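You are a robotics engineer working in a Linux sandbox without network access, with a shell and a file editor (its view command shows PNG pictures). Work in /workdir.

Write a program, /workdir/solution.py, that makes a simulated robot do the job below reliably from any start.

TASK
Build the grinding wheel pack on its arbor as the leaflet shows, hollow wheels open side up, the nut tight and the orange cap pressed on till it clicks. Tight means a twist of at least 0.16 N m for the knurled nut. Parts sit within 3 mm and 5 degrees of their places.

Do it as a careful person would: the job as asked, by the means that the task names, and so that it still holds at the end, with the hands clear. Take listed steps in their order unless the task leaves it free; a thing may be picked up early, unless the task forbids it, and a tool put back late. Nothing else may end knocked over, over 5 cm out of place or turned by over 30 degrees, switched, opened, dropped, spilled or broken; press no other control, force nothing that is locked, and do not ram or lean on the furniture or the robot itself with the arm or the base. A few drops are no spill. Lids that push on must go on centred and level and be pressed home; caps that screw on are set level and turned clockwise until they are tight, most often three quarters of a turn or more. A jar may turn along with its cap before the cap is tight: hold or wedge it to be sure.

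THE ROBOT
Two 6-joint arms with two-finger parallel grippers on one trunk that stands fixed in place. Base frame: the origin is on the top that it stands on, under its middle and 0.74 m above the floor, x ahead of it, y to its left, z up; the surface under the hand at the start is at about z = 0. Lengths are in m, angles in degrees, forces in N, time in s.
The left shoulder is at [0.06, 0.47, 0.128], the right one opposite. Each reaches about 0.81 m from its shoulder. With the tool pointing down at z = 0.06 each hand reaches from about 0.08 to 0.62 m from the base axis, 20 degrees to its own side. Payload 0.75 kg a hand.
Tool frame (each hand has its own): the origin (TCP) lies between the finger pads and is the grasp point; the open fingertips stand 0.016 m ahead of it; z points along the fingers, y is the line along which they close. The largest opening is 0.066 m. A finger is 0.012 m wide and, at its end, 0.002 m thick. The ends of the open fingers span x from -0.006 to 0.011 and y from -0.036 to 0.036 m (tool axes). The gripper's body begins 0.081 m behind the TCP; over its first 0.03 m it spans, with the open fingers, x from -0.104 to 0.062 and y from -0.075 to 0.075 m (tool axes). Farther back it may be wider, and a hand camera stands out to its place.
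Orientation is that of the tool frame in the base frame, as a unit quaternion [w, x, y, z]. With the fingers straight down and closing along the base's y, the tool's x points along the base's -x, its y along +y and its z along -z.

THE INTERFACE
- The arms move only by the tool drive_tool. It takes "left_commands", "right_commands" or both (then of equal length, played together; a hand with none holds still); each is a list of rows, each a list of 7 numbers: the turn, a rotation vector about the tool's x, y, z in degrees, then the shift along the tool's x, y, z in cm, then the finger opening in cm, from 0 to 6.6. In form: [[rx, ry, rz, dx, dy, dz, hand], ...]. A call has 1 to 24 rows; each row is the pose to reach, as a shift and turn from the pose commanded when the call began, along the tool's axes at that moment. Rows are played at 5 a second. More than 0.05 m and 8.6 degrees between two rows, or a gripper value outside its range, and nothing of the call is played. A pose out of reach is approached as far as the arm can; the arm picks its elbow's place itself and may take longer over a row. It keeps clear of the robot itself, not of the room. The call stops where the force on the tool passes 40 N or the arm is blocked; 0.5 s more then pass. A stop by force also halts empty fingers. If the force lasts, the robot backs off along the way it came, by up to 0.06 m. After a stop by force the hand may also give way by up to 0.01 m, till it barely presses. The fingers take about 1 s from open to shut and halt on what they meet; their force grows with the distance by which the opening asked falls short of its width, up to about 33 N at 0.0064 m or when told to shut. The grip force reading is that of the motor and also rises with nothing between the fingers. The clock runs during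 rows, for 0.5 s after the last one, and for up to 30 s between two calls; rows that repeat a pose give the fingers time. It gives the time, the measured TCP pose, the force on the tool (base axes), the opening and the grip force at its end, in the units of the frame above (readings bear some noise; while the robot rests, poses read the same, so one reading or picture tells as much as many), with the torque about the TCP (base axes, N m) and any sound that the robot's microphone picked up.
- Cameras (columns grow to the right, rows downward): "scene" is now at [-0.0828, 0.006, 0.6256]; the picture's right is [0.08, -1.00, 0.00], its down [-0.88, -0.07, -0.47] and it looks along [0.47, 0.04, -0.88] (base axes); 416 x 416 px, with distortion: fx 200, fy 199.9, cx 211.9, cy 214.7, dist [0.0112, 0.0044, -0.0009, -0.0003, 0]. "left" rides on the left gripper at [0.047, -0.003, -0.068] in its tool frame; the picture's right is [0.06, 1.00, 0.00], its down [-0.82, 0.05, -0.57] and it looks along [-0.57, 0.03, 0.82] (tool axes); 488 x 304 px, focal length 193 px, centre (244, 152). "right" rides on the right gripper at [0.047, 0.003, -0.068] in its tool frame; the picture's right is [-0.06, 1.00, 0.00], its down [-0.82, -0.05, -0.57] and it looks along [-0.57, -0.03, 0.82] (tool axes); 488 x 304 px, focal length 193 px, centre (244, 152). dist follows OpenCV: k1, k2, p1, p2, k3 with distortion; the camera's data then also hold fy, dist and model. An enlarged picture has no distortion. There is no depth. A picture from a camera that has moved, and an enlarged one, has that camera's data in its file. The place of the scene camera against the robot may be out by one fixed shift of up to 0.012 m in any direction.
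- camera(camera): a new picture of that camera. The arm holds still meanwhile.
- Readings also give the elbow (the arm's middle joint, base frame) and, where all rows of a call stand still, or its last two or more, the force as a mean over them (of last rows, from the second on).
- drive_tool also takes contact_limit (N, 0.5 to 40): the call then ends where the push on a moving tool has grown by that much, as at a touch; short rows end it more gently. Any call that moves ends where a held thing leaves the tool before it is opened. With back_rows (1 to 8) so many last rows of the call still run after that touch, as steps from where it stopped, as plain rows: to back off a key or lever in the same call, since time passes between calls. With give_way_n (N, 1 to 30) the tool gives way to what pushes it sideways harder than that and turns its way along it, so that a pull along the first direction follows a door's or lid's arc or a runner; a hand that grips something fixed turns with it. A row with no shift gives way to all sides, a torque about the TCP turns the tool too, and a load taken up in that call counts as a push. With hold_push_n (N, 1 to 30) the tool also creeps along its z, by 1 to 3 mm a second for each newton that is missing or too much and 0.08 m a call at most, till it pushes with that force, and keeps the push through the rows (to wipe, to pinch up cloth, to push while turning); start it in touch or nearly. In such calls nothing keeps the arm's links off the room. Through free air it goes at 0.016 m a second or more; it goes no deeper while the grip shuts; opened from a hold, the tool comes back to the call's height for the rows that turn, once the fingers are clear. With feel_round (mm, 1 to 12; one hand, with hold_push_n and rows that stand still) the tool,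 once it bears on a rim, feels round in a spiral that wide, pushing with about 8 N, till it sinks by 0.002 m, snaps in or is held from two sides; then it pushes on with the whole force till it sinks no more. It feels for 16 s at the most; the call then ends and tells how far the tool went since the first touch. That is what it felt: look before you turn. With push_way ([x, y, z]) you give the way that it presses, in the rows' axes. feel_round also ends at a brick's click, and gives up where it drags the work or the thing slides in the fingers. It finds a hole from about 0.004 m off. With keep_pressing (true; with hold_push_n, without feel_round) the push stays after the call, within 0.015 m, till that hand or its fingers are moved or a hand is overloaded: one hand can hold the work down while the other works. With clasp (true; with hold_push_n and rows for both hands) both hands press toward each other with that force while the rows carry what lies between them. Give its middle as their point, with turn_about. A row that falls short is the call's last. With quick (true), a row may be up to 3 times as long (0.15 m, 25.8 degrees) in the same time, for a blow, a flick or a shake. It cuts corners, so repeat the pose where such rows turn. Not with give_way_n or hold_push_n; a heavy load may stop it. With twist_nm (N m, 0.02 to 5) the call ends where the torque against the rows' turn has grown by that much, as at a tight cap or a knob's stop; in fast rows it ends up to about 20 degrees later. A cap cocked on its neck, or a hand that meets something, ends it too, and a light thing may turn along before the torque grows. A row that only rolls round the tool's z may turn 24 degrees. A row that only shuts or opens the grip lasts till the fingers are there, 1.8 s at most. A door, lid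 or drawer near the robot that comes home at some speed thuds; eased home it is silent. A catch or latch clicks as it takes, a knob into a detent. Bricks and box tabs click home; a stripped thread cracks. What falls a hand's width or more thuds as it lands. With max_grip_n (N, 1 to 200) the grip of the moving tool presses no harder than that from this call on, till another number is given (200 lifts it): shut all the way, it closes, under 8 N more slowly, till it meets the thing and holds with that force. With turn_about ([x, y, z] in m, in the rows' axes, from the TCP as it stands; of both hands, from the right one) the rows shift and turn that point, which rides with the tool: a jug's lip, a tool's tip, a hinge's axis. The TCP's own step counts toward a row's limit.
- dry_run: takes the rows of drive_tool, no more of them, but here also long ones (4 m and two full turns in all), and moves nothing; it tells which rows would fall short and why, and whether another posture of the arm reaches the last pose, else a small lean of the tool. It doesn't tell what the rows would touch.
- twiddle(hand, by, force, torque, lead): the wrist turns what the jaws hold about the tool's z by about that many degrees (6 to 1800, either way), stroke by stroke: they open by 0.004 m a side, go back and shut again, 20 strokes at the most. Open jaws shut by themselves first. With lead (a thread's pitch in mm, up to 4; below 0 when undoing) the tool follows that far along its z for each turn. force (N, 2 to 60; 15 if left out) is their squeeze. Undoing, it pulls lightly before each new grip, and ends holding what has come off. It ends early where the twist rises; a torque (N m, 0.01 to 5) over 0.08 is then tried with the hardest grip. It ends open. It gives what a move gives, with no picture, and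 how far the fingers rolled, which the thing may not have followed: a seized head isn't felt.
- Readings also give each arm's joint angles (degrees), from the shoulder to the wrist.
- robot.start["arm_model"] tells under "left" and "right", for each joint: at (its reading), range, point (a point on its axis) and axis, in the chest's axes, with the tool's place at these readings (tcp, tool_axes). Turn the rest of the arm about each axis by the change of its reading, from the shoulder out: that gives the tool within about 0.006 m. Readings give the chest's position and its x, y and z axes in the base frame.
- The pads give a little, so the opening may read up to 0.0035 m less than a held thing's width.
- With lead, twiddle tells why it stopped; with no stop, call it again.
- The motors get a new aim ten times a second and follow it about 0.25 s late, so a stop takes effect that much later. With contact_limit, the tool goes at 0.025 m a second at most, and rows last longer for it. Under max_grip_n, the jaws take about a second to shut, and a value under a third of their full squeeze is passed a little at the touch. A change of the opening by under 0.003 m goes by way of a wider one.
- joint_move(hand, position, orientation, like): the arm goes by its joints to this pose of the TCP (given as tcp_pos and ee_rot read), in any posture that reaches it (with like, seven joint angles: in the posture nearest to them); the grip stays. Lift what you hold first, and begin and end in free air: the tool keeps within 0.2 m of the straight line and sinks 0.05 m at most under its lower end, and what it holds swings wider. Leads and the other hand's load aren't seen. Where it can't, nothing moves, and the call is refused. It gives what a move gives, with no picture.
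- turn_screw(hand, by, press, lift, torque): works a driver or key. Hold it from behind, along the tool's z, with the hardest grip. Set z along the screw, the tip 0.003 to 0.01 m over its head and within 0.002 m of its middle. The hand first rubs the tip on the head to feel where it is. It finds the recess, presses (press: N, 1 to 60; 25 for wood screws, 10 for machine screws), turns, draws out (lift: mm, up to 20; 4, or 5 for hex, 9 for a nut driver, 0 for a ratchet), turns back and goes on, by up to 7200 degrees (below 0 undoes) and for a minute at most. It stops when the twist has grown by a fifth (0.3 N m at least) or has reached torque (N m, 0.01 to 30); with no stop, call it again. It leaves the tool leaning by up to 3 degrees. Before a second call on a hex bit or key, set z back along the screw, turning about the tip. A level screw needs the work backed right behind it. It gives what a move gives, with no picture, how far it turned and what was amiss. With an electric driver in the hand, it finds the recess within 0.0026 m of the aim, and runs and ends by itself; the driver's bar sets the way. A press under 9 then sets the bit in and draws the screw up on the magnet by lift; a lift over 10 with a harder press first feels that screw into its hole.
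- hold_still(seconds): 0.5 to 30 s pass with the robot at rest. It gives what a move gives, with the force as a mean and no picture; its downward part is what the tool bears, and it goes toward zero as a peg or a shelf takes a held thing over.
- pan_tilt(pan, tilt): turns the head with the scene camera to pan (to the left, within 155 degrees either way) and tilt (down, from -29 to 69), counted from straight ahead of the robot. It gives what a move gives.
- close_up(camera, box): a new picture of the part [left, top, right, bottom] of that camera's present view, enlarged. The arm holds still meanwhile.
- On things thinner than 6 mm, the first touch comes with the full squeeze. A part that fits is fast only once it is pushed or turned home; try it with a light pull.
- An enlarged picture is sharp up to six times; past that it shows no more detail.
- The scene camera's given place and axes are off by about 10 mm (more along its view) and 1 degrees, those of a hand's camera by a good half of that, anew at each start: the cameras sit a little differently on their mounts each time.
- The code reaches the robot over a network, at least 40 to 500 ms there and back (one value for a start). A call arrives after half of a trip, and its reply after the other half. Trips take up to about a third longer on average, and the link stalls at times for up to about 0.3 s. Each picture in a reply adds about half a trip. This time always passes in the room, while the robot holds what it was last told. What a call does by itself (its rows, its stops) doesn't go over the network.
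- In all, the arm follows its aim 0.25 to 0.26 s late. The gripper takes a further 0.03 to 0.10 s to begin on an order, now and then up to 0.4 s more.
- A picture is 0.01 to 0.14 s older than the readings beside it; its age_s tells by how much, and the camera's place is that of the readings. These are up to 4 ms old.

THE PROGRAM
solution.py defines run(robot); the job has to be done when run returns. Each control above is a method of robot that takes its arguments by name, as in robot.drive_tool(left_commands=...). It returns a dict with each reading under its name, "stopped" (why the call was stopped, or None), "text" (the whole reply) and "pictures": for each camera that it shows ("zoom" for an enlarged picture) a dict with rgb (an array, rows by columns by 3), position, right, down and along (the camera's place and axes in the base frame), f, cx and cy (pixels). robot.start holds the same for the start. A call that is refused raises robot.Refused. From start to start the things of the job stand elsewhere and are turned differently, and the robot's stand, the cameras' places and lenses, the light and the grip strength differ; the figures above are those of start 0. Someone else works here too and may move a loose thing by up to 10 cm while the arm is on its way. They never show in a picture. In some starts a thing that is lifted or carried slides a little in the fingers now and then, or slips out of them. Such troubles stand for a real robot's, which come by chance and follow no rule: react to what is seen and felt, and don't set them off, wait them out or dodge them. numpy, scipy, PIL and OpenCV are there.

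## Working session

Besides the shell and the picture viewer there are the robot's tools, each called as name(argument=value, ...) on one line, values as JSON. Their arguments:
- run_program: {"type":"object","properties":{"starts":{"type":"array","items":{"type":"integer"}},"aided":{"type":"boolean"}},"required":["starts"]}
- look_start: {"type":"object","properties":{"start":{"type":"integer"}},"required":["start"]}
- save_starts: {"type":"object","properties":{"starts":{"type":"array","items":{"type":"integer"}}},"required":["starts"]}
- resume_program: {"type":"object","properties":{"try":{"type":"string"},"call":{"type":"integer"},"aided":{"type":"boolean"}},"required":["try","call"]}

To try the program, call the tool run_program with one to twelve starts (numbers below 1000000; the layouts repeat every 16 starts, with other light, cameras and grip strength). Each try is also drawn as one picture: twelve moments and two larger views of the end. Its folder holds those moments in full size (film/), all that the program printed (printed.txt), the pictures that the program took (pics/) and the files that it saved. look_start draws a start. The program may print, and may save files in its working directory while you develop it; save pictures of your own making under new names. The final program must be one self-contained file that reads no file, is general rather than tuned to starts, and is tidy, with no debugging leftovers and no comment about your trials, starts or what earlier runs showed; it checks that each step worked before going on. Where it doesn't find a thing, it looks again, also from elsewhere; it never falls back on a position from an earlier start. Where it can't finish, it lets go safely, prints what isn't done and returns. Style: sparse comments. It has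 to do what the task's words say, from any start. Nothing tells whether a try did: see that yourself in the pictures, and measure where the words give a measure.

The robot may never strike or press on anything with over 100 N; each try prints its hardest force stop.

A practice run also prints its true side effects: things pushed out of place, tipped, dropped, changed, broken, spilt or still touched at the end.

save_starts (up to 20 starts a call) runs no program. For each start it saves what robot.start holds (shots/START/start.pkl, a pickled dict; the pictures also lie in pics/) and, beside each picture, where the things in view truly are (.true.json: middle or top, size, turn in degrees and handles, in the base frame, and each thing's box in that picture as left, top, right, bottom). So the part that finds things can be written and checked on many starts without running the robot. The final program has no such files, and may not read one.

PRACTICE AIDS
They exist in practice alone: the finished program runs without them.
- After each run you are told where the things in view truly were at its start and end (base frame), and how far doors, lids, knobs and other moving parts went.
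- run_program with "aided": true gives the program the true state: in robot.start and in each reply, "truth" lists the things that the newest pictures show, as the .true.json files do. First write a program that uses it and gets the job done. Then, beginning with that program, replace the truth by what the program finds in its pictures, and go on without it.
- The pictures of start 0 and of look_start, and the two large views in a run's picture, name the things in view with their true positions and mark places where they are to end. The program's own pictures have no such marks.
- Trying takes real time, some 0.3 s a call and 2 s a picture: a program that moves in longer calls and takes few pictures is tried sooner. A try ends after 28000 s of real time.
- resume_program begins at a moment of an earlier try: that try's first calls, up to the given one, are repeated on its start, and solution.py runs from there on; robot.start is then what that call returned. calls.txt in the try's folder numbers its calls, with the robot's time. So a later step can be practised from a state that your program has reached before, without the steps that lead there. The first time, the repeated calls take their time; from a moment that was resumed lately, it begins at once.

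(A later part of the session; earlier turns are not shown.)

```bash
cd /workdir && cat runs/008_start4/out.txt | cut -c1-260 | grep -v "joint\|elbow\|chest\|head pan" | head -420
```

```text
[2 3s] calib left [3.8 0.3 2.4] 0.86
[4 6s] calib right [ 7.1  1.2 -9.5] 0.86
[5 6s] ===== back flange right
[8 11s] far [ 245.  -149.1   22.3] [-0. -5.  0.] (np.float64(0.7313196076560757), np.float32(1.0))
[10 13s]   settle [ 0.7 -0.  -0.2] [-0.2 -0.4 -0. ] [ 0.9 -0.2  2. ] None
[11 13s] near [ 241.7 -147.7   23.1] [ 1.1 -2.1  0. ] (np.float64(0.6650705197058957), np.float32(1.0))
[12 14s]   settle [-2.9  1.1 -0.5] [ 0.1 -0.1 -0. ] [0.6 1.9 2.1] None
[13 15s]   settle [-0.6 -0.1 -1.2] [ 0.2  0.  -0. ] [-1.2 -0.2  1.1] None
[14 16s]   settle [-0.  1.  2.] [-0.3  0.2  0.1] [0.  2.  1.8] None
[15 17s]   settle [-0.  -0.1 -1.3] [-0.   0.   0.1] [-0.1  2.3  1.9] None
[16 18s] shut 41.0 32.7 [ 0.1 -0.7 -2. ] [-0.3  1.7  1.5]
[17 20s] lift 41.0 None
[18 20s] held [ 2.8 -0.  10.4] [ 2.   0.  12.5] [ 0.4 -0.1  0. ] (np.float64(0.6422264522219385), np.float32(0.9161588))
[21 24s]   settle [-0.4  3.4  6.4] [ 0.7 -0.4 -0. ] [0.2 0.2 2.2] None
[22 25s]   settle [-1.4  1.3 -2.7] [-0.2 -0.   0. ] [0.6 2.7 1.8] None
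[23 25s] arbor [221.9  -1.   -1.7] [217.8  -1.4 166.2] [ 0.1 -1.4 -1.7] (np.float64(0.4187412890835851), np.float32(0.9505208))
[23 25s] held [ 2.5 -0.  10.6] [0.4 0.  0. ] (np.float64(0.6268072885039043), np.float32(0.9162304))
[25 27s]   settle [1.3 2.4 2.8] [ 0.5 -0.1  0.1] [1.1 2.5 0.9] None
[26 28s]   settle [ 1.5  0.5 -4.7] [-0.3  0.   0.1] [2.8 6.5 2.4] None
[27 28s] arbor [220.4   0.8   2.5] [215.9  -2.1 170.4] [ 1.1 -1.5 -4.6] (np.float64(0.751022447288663), np.float32(1.0))
[27 28s] held [ 2.7 -0.3 10. ] [ 0.3 -0.6  0. ] (np.float64(0.6505289503628049), np.float32(0.80497384))
[28 29s]   settle [-0.5  0.2 -5.8] [-0.9  0.3  0.3] [ 4.2 11.3  2.5] None
[29 30s]   settle [-0.7  0.1 -0.6] [-0.1  0.1  0.1] [ 3.4 10.4  1.4] None
[30 30s]   settle [-0.2  0.7  0.9] [ 0.1 -0.1 -0. ] [ 3.3 10.1  2.1] None
[31 32s] down 160.0 [ -0.6   1.  160.3] [ 0.1 -0.   0. ] [ 3.1 10.4  2.3] None
[32 33s] down 152.0 [ -0.8  -0.8 151.4] [ 0.  -0.1  0. ] [ 3.5 10.4  0.7] None
[33 34s] down 144.0 [ -0.2   0.4 148.4] [ 0.5 -0.1  0. ] [2.1 7.1 0.3] None
[34 36s] down 136.0 [  0.2  -0.1 138.1] [ 0.5 -0.2  0. ] [1.3 5.9 0.7] None
[35 37s] down 128.0 [  0.5   0.6 135.2] [0.7 0.  0. ] [-0.5  0.3  2.5] None
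[36 38s] down 120.0 [ -1.8  -1.3 126.2] [-0.2  0.7  0. ] [-0.4 -3.4 -4.1] stopped in row 4 (right hand): the force on the tool changed by as much as was asked; the commanded pose now lies on the row's line, as far along as the tool got
[37 38s] held [ 2.7 -0.1 10.9] [-0.1  1.2  0. ]
heard: thud
[41 43s] after [221.3   0.5   2.2] [217.1  -2.1 170.1] [ 0.9 -1.4 -4.8] (np.float64(0.7481035911566086), np.float32(1.0))
[42 46s] ===== flat wheel left
[45 51s] far [ 72.3 103.9  23.4] [-1.2 -3.6  0. ] (np.float64(0.679978381907813), np.float32(1.0))
[47 53s]   settle [-0.5 -0.2 -0.2] [-0.1 -0.2  0.2] [ 0.4 -1.   1.9] None
[48 53s] near [ 69.8 105.3  24.3] [-1.7 -1.   0. ] (np.float64(0.6714733650061273), np.float32(1.0))
[49 54s]   settle [-1.8 -1.   0.8] [-0.1 -0.5 -0.3] [-0.6 -0.8  1.9] None
[50 55s]   settle [-0.8  0.4 -1.5] [-0.2  0.  -0.1] [-0.6 -0.9  1.9] None
[51 56s]   settle [-0.6  1.2  0.6] [-0.1  0.4 -0.2] [-0.7  0.6  2.8] None
[52 57s] shut 52.2 32.7 [-0.1  1.7 -1.2] [-0.4  0.6  4. ]
[53 59s] lift 52.2 None
[54 59s] held [ 2.2  0.1 10.6] [ 2.  0. 12.] [ 0.1 -0.2  0. ] (np.float64(0.6256145623138758), np.float32(0.9448669))
[57 63s]   settle [-0.7 -3.7  2.4] [-0.5  0.2 -0.3] [ 0.8 -4.9  1.6] None
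[58 64s]   settle [ 0.5 -1.  -4.9] [ 0.4  0.2 -0.3] [ 1.9 -7.8  1.6] None
[59 64s] arbor [218.6 -19.6  -4.7] [218.1 -17.8 163.3] [-0.6 -0.2 -3.3] (np.float64(0.3109401415594477), np.float32(0.87281585))
[59 64s] held [ 2.  -0.1 11.1] [ 0.1 -0.3  0. ] (np.float64(0.7035684250583619), np.float32(0.9461442))
[61 66s]   settle [ 3.1 -1.1  0.9] [-0.3 -0.1  0.5] [ 2.3 -5.7  1.3] None
[62 67s]   settle [ 1.7 -1.  -2.1] [0.  0.1 0.1] [ 2.4 -6.5  1. ] None
[63 67s] arbor [219.5 -21.5   0.2] [213.  -17.3 168. ] [-1.4 -2.2 -0.3] (np.float64(0.7191347711636896), np.float32(1.0))
[63 67s] held [ 2.2 -0.  10.9] [ 0.2 -0.3  0. ] (np.float64(0.7466089543636465), np.float32(0.7526586))
[64 68s]   settle [-2.5 -2.  -7.1] [ 1.1  0.5 -0.7] [  3.3 -12.6   2.9] None
[65 69s]   settle [-2.3  0.1 -0.4] [-0.2 -0.2 -0.7] [  3.5 -12.8   3.1] None
[66 70s]   settle [-1.4  2.8 -0.3] [ 0.3  0.1 -0.2] [-0.9  2.9 -4.1] None
[67 70s]   settle [-0.2  1.3  7.2] [-0.5 -0.1  0.1] [-3.9  8.7 -4.1] None
[68 71s]   settle [ 0.7 -2.1  5.9] [-1.2 -0.4  0.2] [ 0.6 -2.6  1.7] None
[69 72s]   settle [ 0.3 -0.8  1.7] [-0.3 -0.   0.3] [ 0.2 -0.2  1. ] None
[70 74s] down 160.0 [ -0.1   1.  158. ] [ 0.5 -0.   0. ] [ 1.3 -4.   2.1] None
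[71 74s] down 152.0 [ -0.6  -0.9 151. ] [0.2 0.1 0. ] [ 0.5 -2.8  1.3] None
[72 76s] down 144.0 [ -0.6   0.6 138.8] [0.4 0.1 0. ] [ 1.9 -7.9  1.3] None
[73 76s] down 136.0 [  0.9  -0.6 136.9] [ 0.1 -0.   0. ] [ 2.4 -6.4  1.9] None
[74 78s] down 128.0 [ -0.5   0.7 129.4] [-0.1  0.1  0. ] [ 0.5 -5.1  1.8] None
[75 79s] down 120.0 [ -0.8   0.9 124.4] [-0.2  0.1  0. ] [-0.6 -0.6  2.3] None
[76 80s] down 112.0 [ -1.5   1.2 114.1] [-0.1  0.2  0. ] [-2.5  4.3  4.6] None
[77 81s] down 104.0 [ -1.7   1.2 102.9] [0.4 0.2 0. ] [-3.5  6.3  3.6] None
[78 82s] down 96.0 [-1.8  1.5 96.8] [0.7 0.3 0. ] [-4.9  8.8  6.8] None
[79 84s] down 88.0 [-2.4  1.6 88.5] [0.6 0.2 0. ] [-5.8 11.1  9.7] None
[80 85s] down 80.0 [-2.5  1.9 81.4] [0.6 0.2 0. ] [-9.7 20.  13.2] None
[81 86s] down 77.13 [-2.6  1.7 81.4] [0.  0.1 0. ] [-9.4 14.7 21.8] None
[82 86s] held [ 2.2  0.  10.9] [0.2 0.1 0. ]
[86 95s] after [218.8 -21.8   1.6] [214.8 -17.8 169.6] [-1.4 -1.4  0.6] (np.float64(0.6176391119626166), np.float32(0.89351636))
[86 95s] ===== short spacer left
[89 100s] far [129.5 277.8  19.7] [-1.4 -5.2  0. ] (np.float64(0.6352352133510747), np.float32(1.0))
[91 102s]   settle [ 0.8 -1.1 -0.7] [ 0.3 -0.2 -0.1] [ 1.8 -0.7  1.8] None
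[92 102s] near [124.9 278.   23.2] [-1.4 -1.9  0. ] (np.float64(0.6431263339120651), np.float32(1.0))
[93 103s]   settle [-1.9  0.1 -0.7] [-0.2 -0.4 -0.2] [-1.  -0.4  1.8] None
[94 104s]   settle [-0.8  1.1 -2. ] [ 0.1 -0.1 -0.2] [-1.4  0.4  0.7] None
[95 105s]   settle [ 1.  -1.6  2.7] [-0.2  0.4  0.3] [-1.1 -0.4  2.4] None
[96 106s]   settle [ 1.8 -0.2 -0.7] [-0.1  0.1 -0.1] [ 1.  -0.6  2.3] None
[97 107s]   settle [ 0.3  0.1 -0.9] [ 0.1 -0.2  0. ] [1.4 0.4 1.3] None
[98 108s] shut 28.4 33.2 [-0.3  0.5 -1.3] [ 1.1 -2.   4.4]
[99 110s] lift 28.4 None
[100 110s] held [ 1.6  0.1 10.3] [ 2.  0. 12.] [0.1 0.2 0. ] (np.float64(0.5816564634550048), np.float32(0.83652556))
[103 115s]   settle [ 1.4 -5.2 -4.1] [ 0.2 -0.1 -0.1] [  3.1 -10.2   2.7] None
[104 116s]   settle [ 0.5 -0.7 -4. ] [ 0.4 -0.1  0.2] [  4.2 -11.2   3.5] None
[105 116s] arbor [218.3 -21.6   1.5] [212.6 -17.6 169.3] [-1.4 -1.9  0.5] (np.float64(0.5235719222970183), np.float32(0.8892948))
[105 116s] held [ 2.3  0.3 10.4] [0.2 0.9 0. ] (np.float64(0.5690591803158972), np.float32(0.81418014))
[107 118s]   settle [-1.6 -2.6  5.9] [-1.1 -0.2 -0.1] [-0.4 -2.4  2.3] None
[108 119s]   settle [-0.6 -0.  -1.2] [ 0.   0.1 -0. ] [-0.2 -1.8  2.2] None
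[109 119s] arbor [218.5 -21.8   2.1] [215.  -17.6 170. ] [-1.4 -1.2  0.5] (np.float64(0.6693708294071216), np.float32(1.0))
[109 119s] held [ 1.8 -0.  10.4] [1.  1.5 0. ] (np.float64(0.5340414417078593), np.float32(0.73106205))
[110 120s]   settle [ 0.2 -0.2  1.3] [ 0.2 -0.1 -0.1] [-0.5 -1.4  2.7] None
[111 120s]   settle [ 0.6 -0.  -4.8] [ 0.7  0.  -0.2] [ 0.5 -5.6  2.3] None
[112 121s]   settle [ 0.4 -0.5 -8.6] [ 0.7  0.  -0.3] [  3.1 -10.3   2.2] None
[113 122s]   settle [-0.1  1.2 -4.4] [ 0.7  0.1 -0.2] [ 1.7 -7.9  0.6] None
[114 123s] down 160.0 [ -0.3  -1.7 163. ] [-0.5  0.   0. ] [  3.6 -12.    2.7] None
[115 124s] down 152.0 [  0.5  -0.2 153.1] [-0.3  0.   0. ] [ 1.3 -7.6  0.9] None
[116 126s] down 144.0 [  0.4   0.2 144. ] [-0.1  0.1  0. ] [ 2.2 -9.1  1.3] None
[117 127s] down 136.0 [  1.   -0.1 140.2] [-0.2 -0.1  0. ] [ 1.5 -7.2  1.6] None
[118 128s] down 128.0 [ -1.5   0.  132.8] [-0.2 -0.1  0. ] [ 1.8 -7.1  6.7] None
[119 129s] down 120.0 [ -1.6   0.3 132.4] [-1.3 -0.4  0. ] [-0.5 -0.4 15.2] None
[120 131s] down 112.0 [ -1.8   1.7 118.7] [-0.1 -0.1  0. ] [ 1.  -1.4 -4.4] stopped in row 5 (left hand): the force on the tool changed by as much as was asked; the commanded pose now lies on the row's line, as far along as the tool got
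[121 131s] held [ 2.   0.1 10. ] [-1.2  3.3  0. ]
[122 132s] open 0.416]
[125 136s] after [219.1 -22.5   2. ] [215.6 -18.4 169.9] [-1.4 -1.2  0.6] (np.float64(0.6517466463272393), np.float32(1.0))
[125 136s] ===== pointed wheel left
[128 140s] far [140.2 198.8  24.2] [-1.1 -1.6  0. ] (np.float64(0.687011673881936), np.float32(1.0))
[130 142s]   settle [ 0.5 -0.1  0.5] [-0.1  0.1  0.2] [ 2.1 -0.8  2.1] None
[131 142s] near [137.8 199.6  24. ] [-1.5 -1.1  0. ] (np.float64(0.6285171734960697), np.float32(1.0))
[132 143s]   settle [ 1.1 -0.2 -0.2] [-0.  -0.4  0.1] [ 1.9 -0.9  2.5] None
[133 144s]   settle [-0.9  0.5 -0.5] [ 0.3 -0.   0. ] [ 0.1 -1.1  1.7] None
[134 145s] shut 53.8 32.6 [-1.1  0.6 -1.3] [ 1.2 -1.5  8.2]
[135 146s] lift 53.8 None
[136 146s] held [ 1.6 -0.2  9.9] [ 2.  0. 11.] [ 0.2 -0.1  0. ] (np.float64(0.6778721167145457), np.float32(0.9255952))
[139 151s]   settle [-1.1 -4.7 -5.2] [ 0.4  0.1 -0.3] [  3.1 -10.5   3.3] None
[140 152s]   settle [-1.5 -1.3 -3. ] [ 0.   0.1 -0.3] [  3.1 -12.7   3.2] None
[141 152s] arbor [218.1 -21.5   2. ] [215.3 -17.5 169.9] [-1.4 -0.9  0.6] (np.float64(0.5107584184617185), np.float32(0.8586683))
[141 152s] held [1.6 0.3 9.8] [ 0.1 -0.1  0. ] (np.float64(0.6763071740550568), np.float32(0.93738705))
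[143 154s]   settle [ 2.9 -0.9  6.2] [-0.6 -0.2  0.3] [ 0.4 -0.4  1.4] None
[144 155s]   settle [-0.4 -0.2 -2.5] [ 0.3  0.2 -0.2] [ 2.1 -4.6  2.8] None
[145 155s] arbor [218.7 -21.8   2.2] [214.8 -17.7 170.2] [-1.4 -1.3  0.5] (np.float64(0.6498406418918075), np.float32(1.0))
[145 155s] held [ 1.5 -0.1  9.9] [ 0.2 -0.5  0. ] (np.float64(0.6485349422966777), np.float32(0.71696293))
[146 156s]   settle [  0.1  -1.1 -10.6] [ 1.   0.5 -0.2] [  4.1 -11.8   2.6] None
[147 157s]   settle [ 0.2  0.3 -4.4] [ 0.5  0.  -0.2] [ 2.9 -7.6  0.5] None
[148 158s]   settle [-0.   0.9  0.4] [ 0.1 -0.3 -0.2] [ 2.9 -5.1 -1. ] None
[149 159s]   settle [-0.6 -1.3  3.5] [-0.4 -0.2  0.4] [  3.2 -11.8   2.4] None
[150 159s]   settle [-1.8 -1.2 -0.6] [-0.3  0.1  0. ] [  3.7 -12.5   3.1] None
[151 160s]   settle [-2.1  0.  -0.7] [0.2 0.3 0. ] [ 1.6 -5.6 -1.1] None
[152 162s] down 160.0 [ -0.3  -0.6 162.6] [-0.1 -0.2  0. ] [  2.6 -10.1   2.2] None
[153 163s] down 152.0 [  0.3   0.3 149. ] [ 0.3 -0.1  0. ] [  3.3 -12.5   1.4] None
[154 164s] down 144.0 [  0.4   0.1 146.8] [-0.2 -0.2  0. ] [  1.9 -10.6   1.4] None
[155 165s] down 136.0 [  0.2  -0.1 136.3] [-0.3 -0.2  0. ] [  3.4 -10.6   2.7] None
[156 166s] down 128.0 [ -0.5  -0.3 134. ] [-0.5  0.4  0. ] [ 1.5 -5.1  2.8] None
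[157 168s] down 120.0 [ -1.3   0.9 132.6] [-1.   0.2  0. ] [-0.3 -0.9 14.1] None
[158 170s] down 112.0 [ -2.4   1.6 105.3] [0.7 0.1 0. ] [-3.1  4.1  3.2] None
[159 170s] down 104.0 [ -2.5   1.8 101.4] [1.  0.1 0. ] [-2.   2.2  4.8] None
[160 171s] down 96.0 [-2.6  1.9 96.7] [0.9 0.1 0. ] [-5.   8.1  6.8] None
[161 173s] down 88.0 [-2.5  2.  90.5] [0.6 0.3 0. ] [-8.  13.4  9.6] None
[162 174s] down 80.0 [-3.   2.2 80.3] [0.6 0.3 0. ] [-9.4 16.3 15.4] None
[163 175s] down 78.09 [-3.1  2.1 80.3] [0.3 0.3 0. ] [-9.9 17.1 18.7] None
[164 175s] held [1.3 0.1 9.8] [0.5 0.9 0. ]
[168 180s] after [219.2 -21.5   1.2] [215.2 -17.7 169.1] [-1.3 -1.4  0.6] (np.float64(0.6676431979783142), np.float32(0.9097034))
[168 180s] ===== long spacer left
[171 184s] far [351.6 188.    8.4] [-0.2 -2.5  0. ] (np.float64(0.681590406703214), np.float32(1.0))
[173 187s]   settle [ 0.8 -1.  -0.2] [ 0.2 -0.2 -0.3] [ 1.5 -0.5  2.5] None
[174 187s] near [355.9 194.6   7.4] [ 0.7 -3.   0. ] (np.float64(0.0156363731574802), np.float32(1.0))
[175 188s]   settle [-2.6 -3.5 -0.2] [ 0.1 -0.2 -0.4] [ 0.6 -1.   2. ] None
[176 188s]   settle [ 0.7  1.2 -1.2] [-0.1  0.   0.6] [ 0.1 -0.5  2.1] None
[177 189s]   settle [0.5 1.1 1. ] [-0.3 -0.1  0.4] [0.4 0.2 2.4] None
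[178 191s] shut 0.0 24.5 [-1.4  2.9 -2.6] [-1.   2.   0.3]
[179 192s] lift 0.0 None
[180 192s] held [-3.7 -8.  18.9] [ 2.   0.  13.5] [-1.  0.  0.] (np.float64(0.007080452139768011), np.float32(0.19752814))
[183 198s]   settle [-2.4 -3.4  4. ] [-0.5 -0.4 -0.2] [ 0.4 -2.8  2.6] None
[184 198s]   settle [ 0.4 -1.3 -2.9] [0.1 0.2 0.2] [ 0.8 -5.1  2.7] None
[185 198s] arbor [218.4 -21.9   2.5] [214.4 -17.2 170.4] [-1.6 -1.4  0.5] (np.float64(0.6116911799924747), np.float32(0.7820072))
[185 198s] held [ -6.2 -11.2  20.2] [-4.6  1.9  0. ] (np.float64(0.03204422404658204), np.float32(0.17934783))
[187 201s]   settle [0.7 0.5 0.5] [-0.2  0.  -0.1] [ 3.  -9.2  3.5] None
[188 201s] arbor [219.2 -21.8   2.8] [215.3 -17.8 170.7] [-1.4 -1.3  0.5] (np.float64(0.6187366718438719), np.float32(1.0))
[188 201s] held [ -7.1 -11.4  23.4] [-3.9  1.9  0. ] (np.float64(0.07975594360567446), np.float32(0.17934783))
[189 202s]   settle [2.1 2.3 7. ] [-0.7 -0.7 -0.2] [ 2.4 -5.7  3. ] None
[190 202s]   settle [0.3 2.3 2.2] [ 0.   0.  -0.2] [-0.6  6.3 -3. ] None
[191 203s]   settle [-0.8  0.9 -1.3] [ 0.2  0.3 -0.1] [-2.1  8.1 -2.8] None
[192 204s]   settle [-0.4 -0.4  0.1] [0.2 0.2 0.4] [-1.6  9.1 -3.8] None
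[193 205s]   settle [ 0.5 -3.3 -0.5] [-0.6 -0.1  0.3] [ 1.2 -5.7  2.8] None
[194 206s]   settle [ 0.1 -1.5 -3.9] [0.1 0.  0.2] [ 2.  -7.6  1.3] None
[195 206s]   settle [-0.8  0.9 -4.1] [0.8 0.3 0.2] [ 1.1 -4.6  1.1] None
[196 208s] down 160.0 [ -0.6  -0.7 161.2] [0. 0. 0.] [  1.8 -11.4   2. ] None
[197 209s] down 152.0 [ -0.8  -1.3 153.3] [-0.1 -0.1  0. ] [ 3.  -9.2  3.3] None
[198 210s] down 144.0 [ -1.3   0.6 143. ] [ 0.  -0.1  0. ] [ 2.9 -9.7  2.6] None
[199 211s] down 136.0 [ -0.9  -0.3 143. ] [-0.6 -0.2  0. ] [-0.1 -6.1  6.6] None
[200 212s] down 128.0 [ -0.9  -0.6 143.2] [-1.6 -0.3  0. ] [-0.9  1.1 15.1] None
[201 214s] down 120.0 [ -0.9  -0.6 143.4] [-1.9 -0.5  0. ] [ 1.  -3.2  2.8] stopped in row 6 (left hand): the force on the tool changed by as much as was asked; the commanded pose now lies on the row's line, as far along as the tool got
[202 214s] held [-9.4 -9.9 27.5] [-2.   1.6  0. ]
[203 220s] open ints allow a turn about the tool's z of: [240.0, -100.0]
[206 223s] after [218.9 -21.8   3.4] [215.5 -18.  171.3] [-1.3 -1.2  0.4] (np.float64(0.5150537946016999), np.float32(0.99020654))
[206 223s] ===== dish wheel left
[209 228s] far [257.3 340.4   7.1] [-0.5 -2.9  0. ] (np.float64(0.7149801222433017), np.float32(1.0))
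[211 230s]   settle [-0.5  0.3  0.1] [-0.1 -0.2 -0. ] [0.7 0.4 2.5] None
[212 230s] near [254.9 339.2   7.3] [-0.4 -2.6  0. ] (np.float64(0.7171758701632363), np.float32(1.0))
[213 231s]   settle [ 0.1  0.1 -0.6] [ 0.4 -0.1  0.1] [ 1.6 -0.4  2.5] None
[214 232s]   settle [-0.7 -1.3  1. ] [ 0.  -0.2 -0.1] [ 0.1 -0.9  1.5] None
[215 234s] shut 54.7 33.0 [-0.9 -1.3  0.5] [ 0.7 -0.6  5.9]
[216 235s] lift 54.7 None
[217 235s] held [ 1.9  0.  15.4] [ 2.  0. 15.] [ 0.1 -0.1  0. ] (np.float64(0.6926629590273381), np.float32(0.93460464))
< truncated lines 185-191 >
...float64(0.5626969659840672), np.float32(1.0))
[226 245s] held [ 1.8  0.3 15.4] [-0.  0.  0.] (np.float64(0.6604846106289197), np.float32(0.75239617))
[227 246s]   settle [ 1.4 -1.1 -9.6] [0.9 0.3 0. ] [  2.9 -10.7   2.3] None
[228 247s]   settle [ 1.5  0.3 -3.8] [ 0.5 -0.   0.2] [  3.5 -11.1   2.2] None
[229 248s]   settle [ 0.9  1.1 -2.1] [0.5 0.2 0.2] [ 2.3 -7.2  0.6] None
[230 249s]   settle [0.3 1.  1.5] [0.  0.1 0.2] [ 1.4 -3.1 -1.6] None
[231 249s]   settle [ 1.7 -1.   2.5] [-0.3 -0.3  0.2] [  4.8 -11.    4.5] None
[232 250s]   settle [ 0.1  0.4 -0.6] [-0.1 -0.1  0. ] [  3.1 -11.4   3. ] None
[233 252s] down 160.0 [ -0.5   0.7 160.1] [-0.1 -0.1  0. ] [  3.1 -11.2   2.5] None
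[234 253s] down 152.0 [ -1.9  -0.7 157.3] [-0.6  0.2  0. ] [ 2.7 -7.9  3.1] None
[235 254s] down 144.0 [ -1.7  -0.8 145.9] [-0.3  0.2  0. ] [ 1.5 -6.1  1.7] None
[236 255s] down 136.0 [  0.3   0.4 138.2] [ 0.  -0.4  0. ] [ 1.2 -3.4  2.3] None
[237 256s] down 128.0 [ -0.5   0.6 132.4] [ 0.  -0.1  0. ] [ 2.2 -5.   7. ] None
[238 258s] down 120.0 [ -1.    1.3 119.2] [0.  0.1 0. ] [ 0.1 -0.7  4.1] None
[239 259s] down 112.0 [ -1.3   1.4 115.2] [0.  0.1 0. ] [-2.2  3.9  6.8] None
[240 260s] down 104.0 [ -1.4   1.6 104.7] [0.6 0.2 0. ] [-4.1  8.   6.8] None
[241 260s] held [ 2.6 -0.1 15.1] [-0.6  4.5  0. ]
[242 261s] open 0.416]
[245 265s] after [218.9 -21.9   0.9] [212.3 -17.8 168.7] [-1.4 -2.3  0.7] (np.float64(0.3972204221130003), np.float32(1.0))
[246 268s] ===== short spacer right
[249 272s] far [ 326.8 -232.7   19.9] [ 1.1 -6.   0. ] (np.float64(0.6550254025619712), np.float32(1.0))
[251 274s]   settle [-0.3  1.   0. ] [0.2 0.1 0.4] [2.  0.4 3.1] None
[252 274s] near [ 322.7 -230.7   23.3] [ 0.4 -2.6  0. ] (np.float64(0.7177506926420244), np.float32(1.0))
[253 275s]   settle [-4.6 -3.  -4.7] [-0.7  0.1 -0.1] [-4.8 -3.9 -0.4] None
[254 276s]   settle [-0.7  0.7 -0.4] [ 0.  -0.1  0. ] [-3.9 -3.2 -0.3] None
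[255 277s]   settle [3.4 3.  4.3] [ 0.5 -0.3 -0.1] [-0.8 -0.2  1.5] None
[256 278s]   settle [0.9 0.8 0.2] [ 0.1 -0.1  0. ] [0.8 1.2 1.8] None
[257 279s] shut 28.8 33.3 [1.2 0.  0.1] [-1.7 -0.9  4.3]
[258 281s] lift 28.8 None
[259 281s] held [ 3.7 -0.  11.8] [ 2.  0. 12.] [0.3 0.3 0. ] (np.float64(0.6260489550612535), np.float32(0.8694431))
[262 286s]   settle [-2.3  4.1  2.7] [ 0.7 -0.4  0.5] [0.6 1.2 2.2] None
[263 287s]   settle [ 0.1  0.6 -2.8] [-0.1 -0.  -0.2] [1.9 5.3 2.5] None
[264 287s] arbor [219.6  -0.8   3.3] [216.1  -4.2 171.2] [ 1.2 -1.1 -4.5] (np.float64(0.4697397511979409), np.float32(0.94715446))
[264 287s] held [ 3.9  0.1 12. ] [0.4 1.  0. ] (np.float64(0.6064614929918164), np.float32(0.864088))
[266 289s]   settle [4.2 1.3 1.1] [ 0.4 -0.2 -0.3] [2.2 5.2 2.6] None
[267 290s]   settle [ 0.7  1.5 -4.7] [-0.3 -0.1  0.1] [3.3 7.1 2.4] None
[268 290s] arbor [220.5   0.8   2.3] [215.7  -2.4 170.2] [ 1.2 -1.6 -4.6] (np.float64(0.4719117920428198), np.float32(1.0))
[268 290s] held [ 3.9 -0.6 12.4] [0.4 0.4 0. ] (np.float64(0.5848678242957284), np.float32(0.820822))
[269 291s]   settle [-1.3 -0.5 -1.1] [-0.2  0.1  0.3] [2.6 8.5 2.8] None
[270 292s]   settle [-0.9 -0.  -1.2] [-0.1  0.  -0. ] [1.7 7.1 2.1] None
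[271 293s]   settle [-0.9  1.   1.2] [-0.  0. -0.] [3.7 8.5 2.8] None
[272 293s]   settle [-1.2  0.5 -2.2] [-0.2  0.  -0. ] [ 3.5 10.8  1.4] None
[273 294s]   settle [-1.   0.  -0.9] [ 0.1 -0.1 -0. ] [3.1 9.3 2.2] None
[274 296s] down 160.0 [ -0.1  -0.3 164.8] [0.3 0.1 0. ] [2.6 8.2 2.4] None
[275 297s] down 152.0 [ -0.2   0.4 153. ] [ 0.5 -0.   0. ] [1.9 6.  1.7] None
[276 298s] down 144.0 [ -0.   -0.4 147.2] [ 0.2 -0.1  0. ] [1.3 5.  1.6] None
[277 299s] down 136.0 [  0.1   0.4 139.3] [ 0.3 -0.1  0. ] [-0.9 -0.9  1.5] None
[278 300s] down 128.0 [ -1.2  -0.5 132. ] [0.1 0.4 0. ] [-1.9  0.1  8.8] None
[279 302s] down 120.0 [ -2.2  -0.9 117.8] [-0.2  0.1  0. ] [-1.3  0.7  3.4] None
[280 303s] down 112.0 [ -2.2  -0.9 112.6] [-0.4  0.1  0. ] [-2.8 -2.5  4.4] None
[281 303s] held [ 3.9 -0.  12.2] [-0.6  0.2  0. ]
[282 304s] open .367]
[285 308s] after [220.7   1.5   2.3] [215.6  -1.7 170.2] [ 1.1 -1.7 -4.7] (np.float64(0.4034180382050161), np.float32(0.96))
[285 308s] ===== cup wheel right
[288 311s] far [  92.4 -149.1   11.7] [ 1.4 -1.7  0. ] (np.float64(0.8302274420451606), np.float32(1.0))
[290 314s]   settle [ 0.7  0.1 -0.2] [ 0.1 -0.   0.2] [1.  0.1 2.9] None
[291 314s] near [  89.2 -149.1   11.7] [ 1.5 -1.4  0. ] (np.float64(0.8201469709118683), np.float32(1.0))
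[292 315s]   settle [ 0.3 -0.1 -0.2] [ 0.2 -0.2 -0.5] [0.9 1.5 2. ] None
[293 315s]   settle [-1.4  0.  -0.4] [-0.1  0.2 -0.2] [-0.5  1.   2.1] None
[294 317s] shut 54.5 33.1 [-1.4 -0.2 -1.2] [0.2 1.3 5.4]
[295 318s] lift 54.5 None
[296 318s] held [ 1.3 -0.1 12.5] [ 2.  0. 14.] [ 0.2 -0.1  0. ] (np.float64(0.7909485650734894), np.float32(0.90580046))
[299 323s]   settle [-0.9  3.2  6.2] [ 0.8 -0.1  0.3] [-0.3  0.9  1.2] None
[300 324s]   settle [ 0.2  0.5 -3.3] [-0.3 -0.3  0.3] [0.7 3.  2.6] None
[301 324s] arbor [219.8  -0.9   2.9] [216.3  -4.4 170.8] [ 1.2 -1.1 -4.5] (np.float64(0.48760981992894414), np.float32(0.90384614))
[301 324s] held [ 1.5 -0.1 13. ] [0.2 0.  0. ] (np.float64(0.7530887610857105), np.float32(0.8))
[303 326s]   settle [2.1 0.9 3.9] [ 0.4  0.  -0.2] [0.3 3.2 2.3] None
[304 327s]   settle [ 1.6  0.1 -2.3] [-0.2  0.  -0.2] [1.3 4.9 1.5] None
[305 327s] arbor [220.8  -0.1  -5.2] [214.8  -2.4 162.7] [ 0.9 -2.  -4.5] (np.float64(0.4836115809669327), np.float32(1.0))
[305 327s] held [ 1.5 -0.2 13.6] [0.2 0.1 0. ] (np.float64(0.7638613781995682), np.float32(0.68680555))
[306 328s]   settle [ 0.2  0.5 -5.3] [-0.5  0.2  0.4] [3.2 6.2 1.5] None
[307 329s]   settle [ 0.3 -1.2 -5.5] [-0.9  0.2 -0.1] [ 2.3  4.4 -1. ] None
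[308 330s]   settle [ 0.  -0.9 -3.9] [-0.6  0.1 -0.1] [ 0.9  0.  -4.5] None
[309 330s]   settle [-0.1  2.2  5.3] [ 0.7 -0.  -0.1] [ 3.9 11.2  2.8] None
[310 331s]   settle [0.3 0.2 0.7] [ 0.2 -0.3 -0.1] [ 3.9 10.4  1.9] None
[311 333s] down 160.0 [ -1.    0.  159.2] [ 0.2 -0.   0. ] [3.1 9.7 1.8] None
[312 334s] down 152.0 [ -1.5   1.  156.3] [0.3 0.1 0. ] [2.1 8.  0.9] None
[313 335s] down 144.0 [ -2.2   0.3 144.4] [0.3 0.1 0. ] [1.8 7.9 0.6] None
[314 336s] down 136.0 [ -0.6   0.4 143.2] [0.3 0.1 0. ] [0.2 1.2 2.6] None
[315 338s] down 128.0 [ -0.9  -0.4 129.3] [0.2 0.1 0. ] [-0.4  0.9  1.8] None
[316 339s] down 122.0 [ -1.2  -0.1 122.1] [-0. -0.  0.] [-2.3  0.1  3.7] None
[317 339s] held [ 1.4 -0.1 12.9] [0.2 0.6 0. ]
[318 340s] open .368]
[321 343s] after [221.1   1.3  -8.4] [215.6  -0.5 159.5] [ 0.7 -1.8 -4.7] (np.float64(0.37603758598784903), np.float32(1.0))
[322 346s] ===== clamp collar left
[325 350s] far [ 58.7 184.4  22.7] [-1.  -3.9  0. ] (np.float64(0.7069808009282902), np.float32(1.0))
[327 353s]   settle [ 0.9 -0.2 -0.4] [-0.2 -0.2  0.5] [ 0.9 -1.   2.7] None
[328 353s] near [ 56.2 185.7  23.1] [-1.6 -1.3  0. ] (np.float64(0.5498328140722777), np.float32(1.0))
[329 354s]   settle [-2.3 -0.7 -0.4] [ 0.3 -0.2 -0.4] [-0.6 -0.7  2.2] None
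[330 354s]   settle [-1.2  0.4 -1.6] [ 0.3  0.  -0.1] [-1.5 -2.6  1.7] None
[331 355s]   settle [-0.1 -0.2  1.5] [-0.4  0.1  0.2] [-0.4 -0.4  3.3] None
[332 357s] shut 31.3 33.4 [0.3 0.  0.7] [-1.5  0.   4.2]
[333 358s] lift 0.0 None
[334 358s] held [ 5.9  1.7 24.8] [ 2.   0.  12.5] [ 0.  -4.2  0. ] (np.float64(0.18709220122748418), np.float32(0.62765956))
[337 362s]   settle [-0.6 -5.  -8.5] [ 1.   0.2 -0. ] [  4.  -13.9   3.3] None
[338 363s]   settle [0.3 0.8 0.3] [-0.2 -0.  -0. ] [  3.  -13.    4.5] None
[339 363s] arbor [218.9 -21.8   1.6] [211.4 -17.7 169.3] [-1.4 -2.5  0.8] (np.float64(0.5336035893691722), np.float32(0.7206486))
[339 363s] held [ 7.3 -0.6 31. ] [-0.3 -8.4  0. ] (np.float64(0.21793045092318436), np.float32(0.702957))
[341 365s]   settle [ 2.3 -2.  -5.4] [0.3 0.5 0.1] [ 3.  -9.   4.3] None
[342 366s]   settle [ 2.2 -1.  -4.8] [0.4 0.1 0.1] [  6.2 -14.3   5.1] None
[343 366s] arbor [218.9 -21.5   1.3] [215.1 -18.  169.2] [-1.2 -1.3  0.9] (np.float64(0.524831156484463), np.float32(0.9927304))
[343 366s] held [ 9.7 -3.7 33.4] [ 4.5 -6.8  0. ] (np.float64(0.27063147811118715), np.float32(0.78572327))
[344 367s]   settle [-2.1  3.3  9.4] [-0.6 -0.5 -0.5] [-2.5  8.  -3.9] None
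[345 368s]   settle [-1.4 -0.7  1.5] [-0.4 -0.1  0.1] [-3.   7.4 -2.6] None
[346 369s]   settle [-2.4 -0.5 -0.6] [ 0.2  0.3 -0.1] [-2.7  6.7 -2.2] None
[347 370s]   settle [-0.8 -1.8 -1.8] [ 0.1  0.3 -0.1] [ 1.1 -2.5  0.9] None
[348 371s]   settle [ 0.8 -1.5 -8.5] [0.8 0.1 0.2] [  4.5 -13.6   3.2] None
[349 371s]   settle [ 0.3  0.2 -0.3] [ 0.1 -0.2 -0.2] [  3.9 -12.4   4.3] None
[350 373s] down 160.0 [  0.5   0.5 160.5] [ 0.2 -0.1  0. ] [  5.1 -14.8   4.3] None
[351 374s] down 152.0 [ -0.2   0.1 151.9] [-0. -0.  0.] [  5.  -14.2   3.7] None
[352 375s] down 144.0 [ -0.2  -0.3 147.1] [-0.5 -0.1  0. ] [  3.7 -13.    6. ] None
[353 376s] down 136.0 [ -0.2  -0.5 147.2] [-1.3  0.1  0. ] [-0.3 -3.3  5.3] None
[354 377s] down 134.0 [ -0.2  -0.5 147.3] [-1.4  0.1  0. ] [ 2.2 -3.8  1.9] stopped in row 3 (left hand): the force on the tool changed by as much as was asked; the commanded pose now lies on the row's line, as far along as the tool got
[355 377s] held [13.3 -1.9 30.8] [  0.8 -11.7   0. ]
[356 379s] open 0.416]
[359 381s] after [218.2 -22.6  -2.8] [213.4 -20.6 165.1] [-0.7 -1.6  1. ] (np.float64(0.3642588727885756), np.float32(1.0))
[360 385s] ===== knurled nut right
[363 389s] far [ 110.5 -229.3    6.6] [ 1.2 -3.6  0. ] (np.float64(0.5474534225233179), np.float32(1.0))
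[365 391s]   settle [0.7 0.1 0.1] [-0.  -0.2  0.1] [1.2 1.  2.5] None
[366 391s] near [ 105. -229.   11.] [ 1.6 -1.   0. ] (np.float64(0.5948831475268992), np.float32(1.0))
[367 392s]   settle [-1.4  0.7 -0.3] [-0.2 -0.3  0.3] [-1.9  0.9  2.7] None
[368 393s]   settle [-1.   0.5 -1. ] [-0.  -0.3 -0.2] [-0.4  1.3  2.8] None
[369 394s]   settle [-0.2 -1.2  0.8] [ 0.2  0.3 -0. ] [-0.5  1.4  2.7] None
[370 395s] shut 29.0 33.0 [-0.4 -1.1  0.5] [-1.2  0.6  3. ]
[371 396s] lift 29.0 None
[372 396s] held [-0.8  0.  13.5] [ 0.  0. 13.] [ 0.6 -0.7  0. ] (np.float64(0.5726675255562813), np.float32(0.8370084))
[375 401s]   settle [0.7 3.4 4.6] [ 0.7 -0.2 -0.1] [0.  2.1 1.5] None
[376 402s]   settle [ 0.5  0.9 -2.1] [-0.3  0.2  0.5] [0.3 2.7 1.4] None
[377 402s] arbor [220.   -1.7   2.7] [215.5  -4.9 170.6] [ 1.2 -1.5 -4.6] (np.float64(0.5223095353000486), np.float32(0.8877222))
[377 402s] held [-0.5 -0.6 14. ] [ 0.7 -0.4  0. ] (np.float64(0.5991123964434673), np.float32(0.8426847))
[379 404s]   settle [0.4 1.8 0.5] [ 0.2 -0.1 -0.1] [1.  6.2 2.7] None
[380 404s] arbor [220.9  -0.1  -6.6] [215.2  -2.7 161.3] [ 0.9 -1.9 -4.4] (np.float64(0.38516291176214595), np.float32(1.0))
[380 404s] held [-0.5 -0.  13.9] [ 0.7 -0.6  0. ] (np.float64(0.6473871785941662), np.float32(0.5348011))
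[381 405s]   settle [ 0.7  1.2 -1.3] [-0.2  0.3  0.2] [1.8 7.4 2.1] None
[382 406s]   settle [ 1.3  0.1 -4.2] [-0.4  0.2  0.2] [ 2.8 10.1  3.6] None
[383 407s]   settle [ 1.  -0.3 -4.1] [-0.5  0.1  0.3] [ 3.   6.3 -0.4] None
[384 408s]   settle [ 1.1 -0.7  1.5] [ 0.2 -0.1 -0.4] [4.  9.3 1.1] None
[385 408s]   settle [ 0.3 -0.1  2.9] [ 0.3 -0.  -0.3] [3.7 8.6 1.3] None
[386 409s]   settle [ 0.2 -0.1  0.9] [ 0.2 -0.4 -0.1] [2.6 8.7 1.9] None
[387 411s] down 160.0 [ -0.5   0.1 163.3] [ 0.2 -0.2  0. ] [2.8 6.6 2. ] None
[388 412s] down 156.0 [ -0.5   0.3 155.5] [ 0.3 -0.1  0. ] [2.6 6.9 2.9] None
[389 412s] held [-0.8 -0.2 14. ] [ 0.6 -0.   0. ]
[390 502s] time_s: 502.4
left_tcp_pos: [0.2476, 0.4233, 0.2509]
left_ee_rot: [-0.003, -0.003, 1.0, -0.011]
left_ft_force: [-0.2, 0.5, 0.3]
left_mean force: [-0.1, -0.12, 0.12]
left_ft_torque: [-0.01, -0.01, 0.03]
left_opening: 0.0661
left_finger_force: 0.0
right_tcp_pos: [0.2156, -0.0019, 0.1802]
right_ee_rot: [-0.007, 0.617, 0.787, 0.015]
right_ft_force: [2.8, 8.9, 1.7]
right_mean force: [2.91, 8.6, 1.19]
right_ft_torque: [-0.05, 0.01, 0.08]
right_opening: 0.0655
right_finger_force: 0.1
fingers rolled: 447.0
strokes: 7
[390 502s] [  0.6   0.9 173. ]
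[392 575s] time_s: 575.0
left_tcp_pos: [0.2476, 0.4233, 0.2509]
left_ee_rot: [-0.003, -0.002, 1.0, -0.011]
left_ft_force: [0.6, 0.1, -0.6]
left_mean force: [0.15, -0.09, 0.03]
left_ft_torque: [0.02, -0.06, -0.01]
left_opening: 0.0661
left_finger_force: 0.0
right_tcp_pos: [0.217, -0.0023, 0.166]
right_ee_rot: [-0.015, 0.788, 0.616, 0.013]
right_ft_force: [-1.2, -1.0, -0.6]
right_mean force: [0.13, 1.43, 1.19]
right_ft_torque: [0.04, -0.06, 0.02]
right_opening: 0.0659
right_finger_force: 0.0
fingers rolled: 182.0
strokes: 4
[392 575s] [  1.3   0.5 158.8]
[394 636s] time_s: 636.5
left_tcp_pos: [0.2476, 0.4233, 0.2509]
left_ee_rot: [-0.003, -0.002, 1.0, -0.011]
left_ft_force: [0.2, -0.4, 0.8]
left_mean force: [0.01, 0.03, 0.04]
left_ft_torque: [0.02, 0.0, -0.03]
left_opening: 0.0661
left_finger_force: 0.1
right_tcp_pos: [0.2149, -0.0035, 0.1661]
right_ee_rot: [-0.003, 0.658, 0.753, 0.01]
right_ft_force: [-1.0, -5.1, -1.6]
right_mean force: [-1.67, -5.41, -1.33]
right_ft_torque: [-0.05, 0.0, 0.09]
right_opening: 0.0443
right_finger_force: 0.1
fingers rolled: 256.0
strokes: 6
[394 636s] [ -0.4  -1.2 159. ]
[396 703s] time_s: 702.7
left_tcp_pos: [0.2476, 0.4233, 0.2509]
left_ee_rot: [-0.003, -0.002, 1.0, -0.011]
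left_ft_force: [0.7, -0.6, 0.3]
left_mean force: [0.04, -0.08, 0.18]
left_ft_torque: [0.02, -0.02, -0.01]
left_opening: 0.0661
left_finger_force: 0.0
right_tcp_pos: [0.2152, -0.0029, 0.1725]
right_ee_rot: [-0.006, 0.643, 0.765, 0.007]
right_ft_force: [3.0, 5.7, 2.4]
right_mean force: [1.81, 5.89, 2.4]
right_ft_torque: [-0.05, 0.03, 0.09]
right_opening: 0.0452
right_finger_force: 0.0
fingers rolled: 321.0
strokes: 6
[396 703s] [ -0.   -0.5 165.3]
[398 704s] open 0.369]
[401 707s] after [218.9   2.6  -4.3] [214.3  -0.9 163.6] [ 1.2 -1.5 -4.9] (np.float64(0.3623796154533417), np.float32(0.9796155))
[401 707s] ===== orange cap right
[404 711s] far [ 284.7 -317.    18.7] [-0.7 -3.1  0. ] (np.float64(0.852854736695339), np.float32(1.0))
[406 714s]   settle [ 0.6 -0.1 -0.2] [-0.  -0.1  0.1] [ 1.6 -0.2  1.7] None
[407 714s] near [ 282.4 -314.6   18.6] [-0.2 -2.3  0. ] (np.float64(0.8183343416854272), np.float32(1.0))
[408 715s]   settle [ 1.  -0.3  0.2] [-0.2 -0.4 -0.4] [1.  0.  2.3] None
[409 715s]   settle [-0.9  0.4  0.4] [-0.  -0.  -0.1] [0.7 1.3 3.1] None
[410 717s] shut 20.5 32.5 [-1.7 -0.3 -0.8] [ 0.4 -1.3  1.9]
[411 718s] lift 20.5 None
[412 718s] held [ 1.3 -0.1 14.9] [ 2.  0. 16.] [0.1 0.3 0. ] (np.float64(0.7942405134952755), np.float32(0.7171875))
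[415 724s]   settle [-0.6  3.8 -0.6] [ 0.3 -0.3  0.1] [1.3 6.4 2.9] None
[416 725s]   settle [-1.9  2.4 -2.5] [-0.1  0.2  0.2] [1.1 8.5 2. ] None
[417 725s] arbor [219.8  -1.2   3.3] [214.4  -3.6 171.2] [ 0.9 -1.8 -4.6] (np.float64(0.4010168489572024), np.float32(0.8138512))
[417 725s] held [ 1.9 -0.1 17.9] [0.5 0.6 0. ] (np.float64(0.7099896313581919), np.float32(0.69232064))
[419 727s]   settle [1.4 1.3 3.6] [ 0.7 -0.2 -0.1] [1.3 2.1 1.9] None
```

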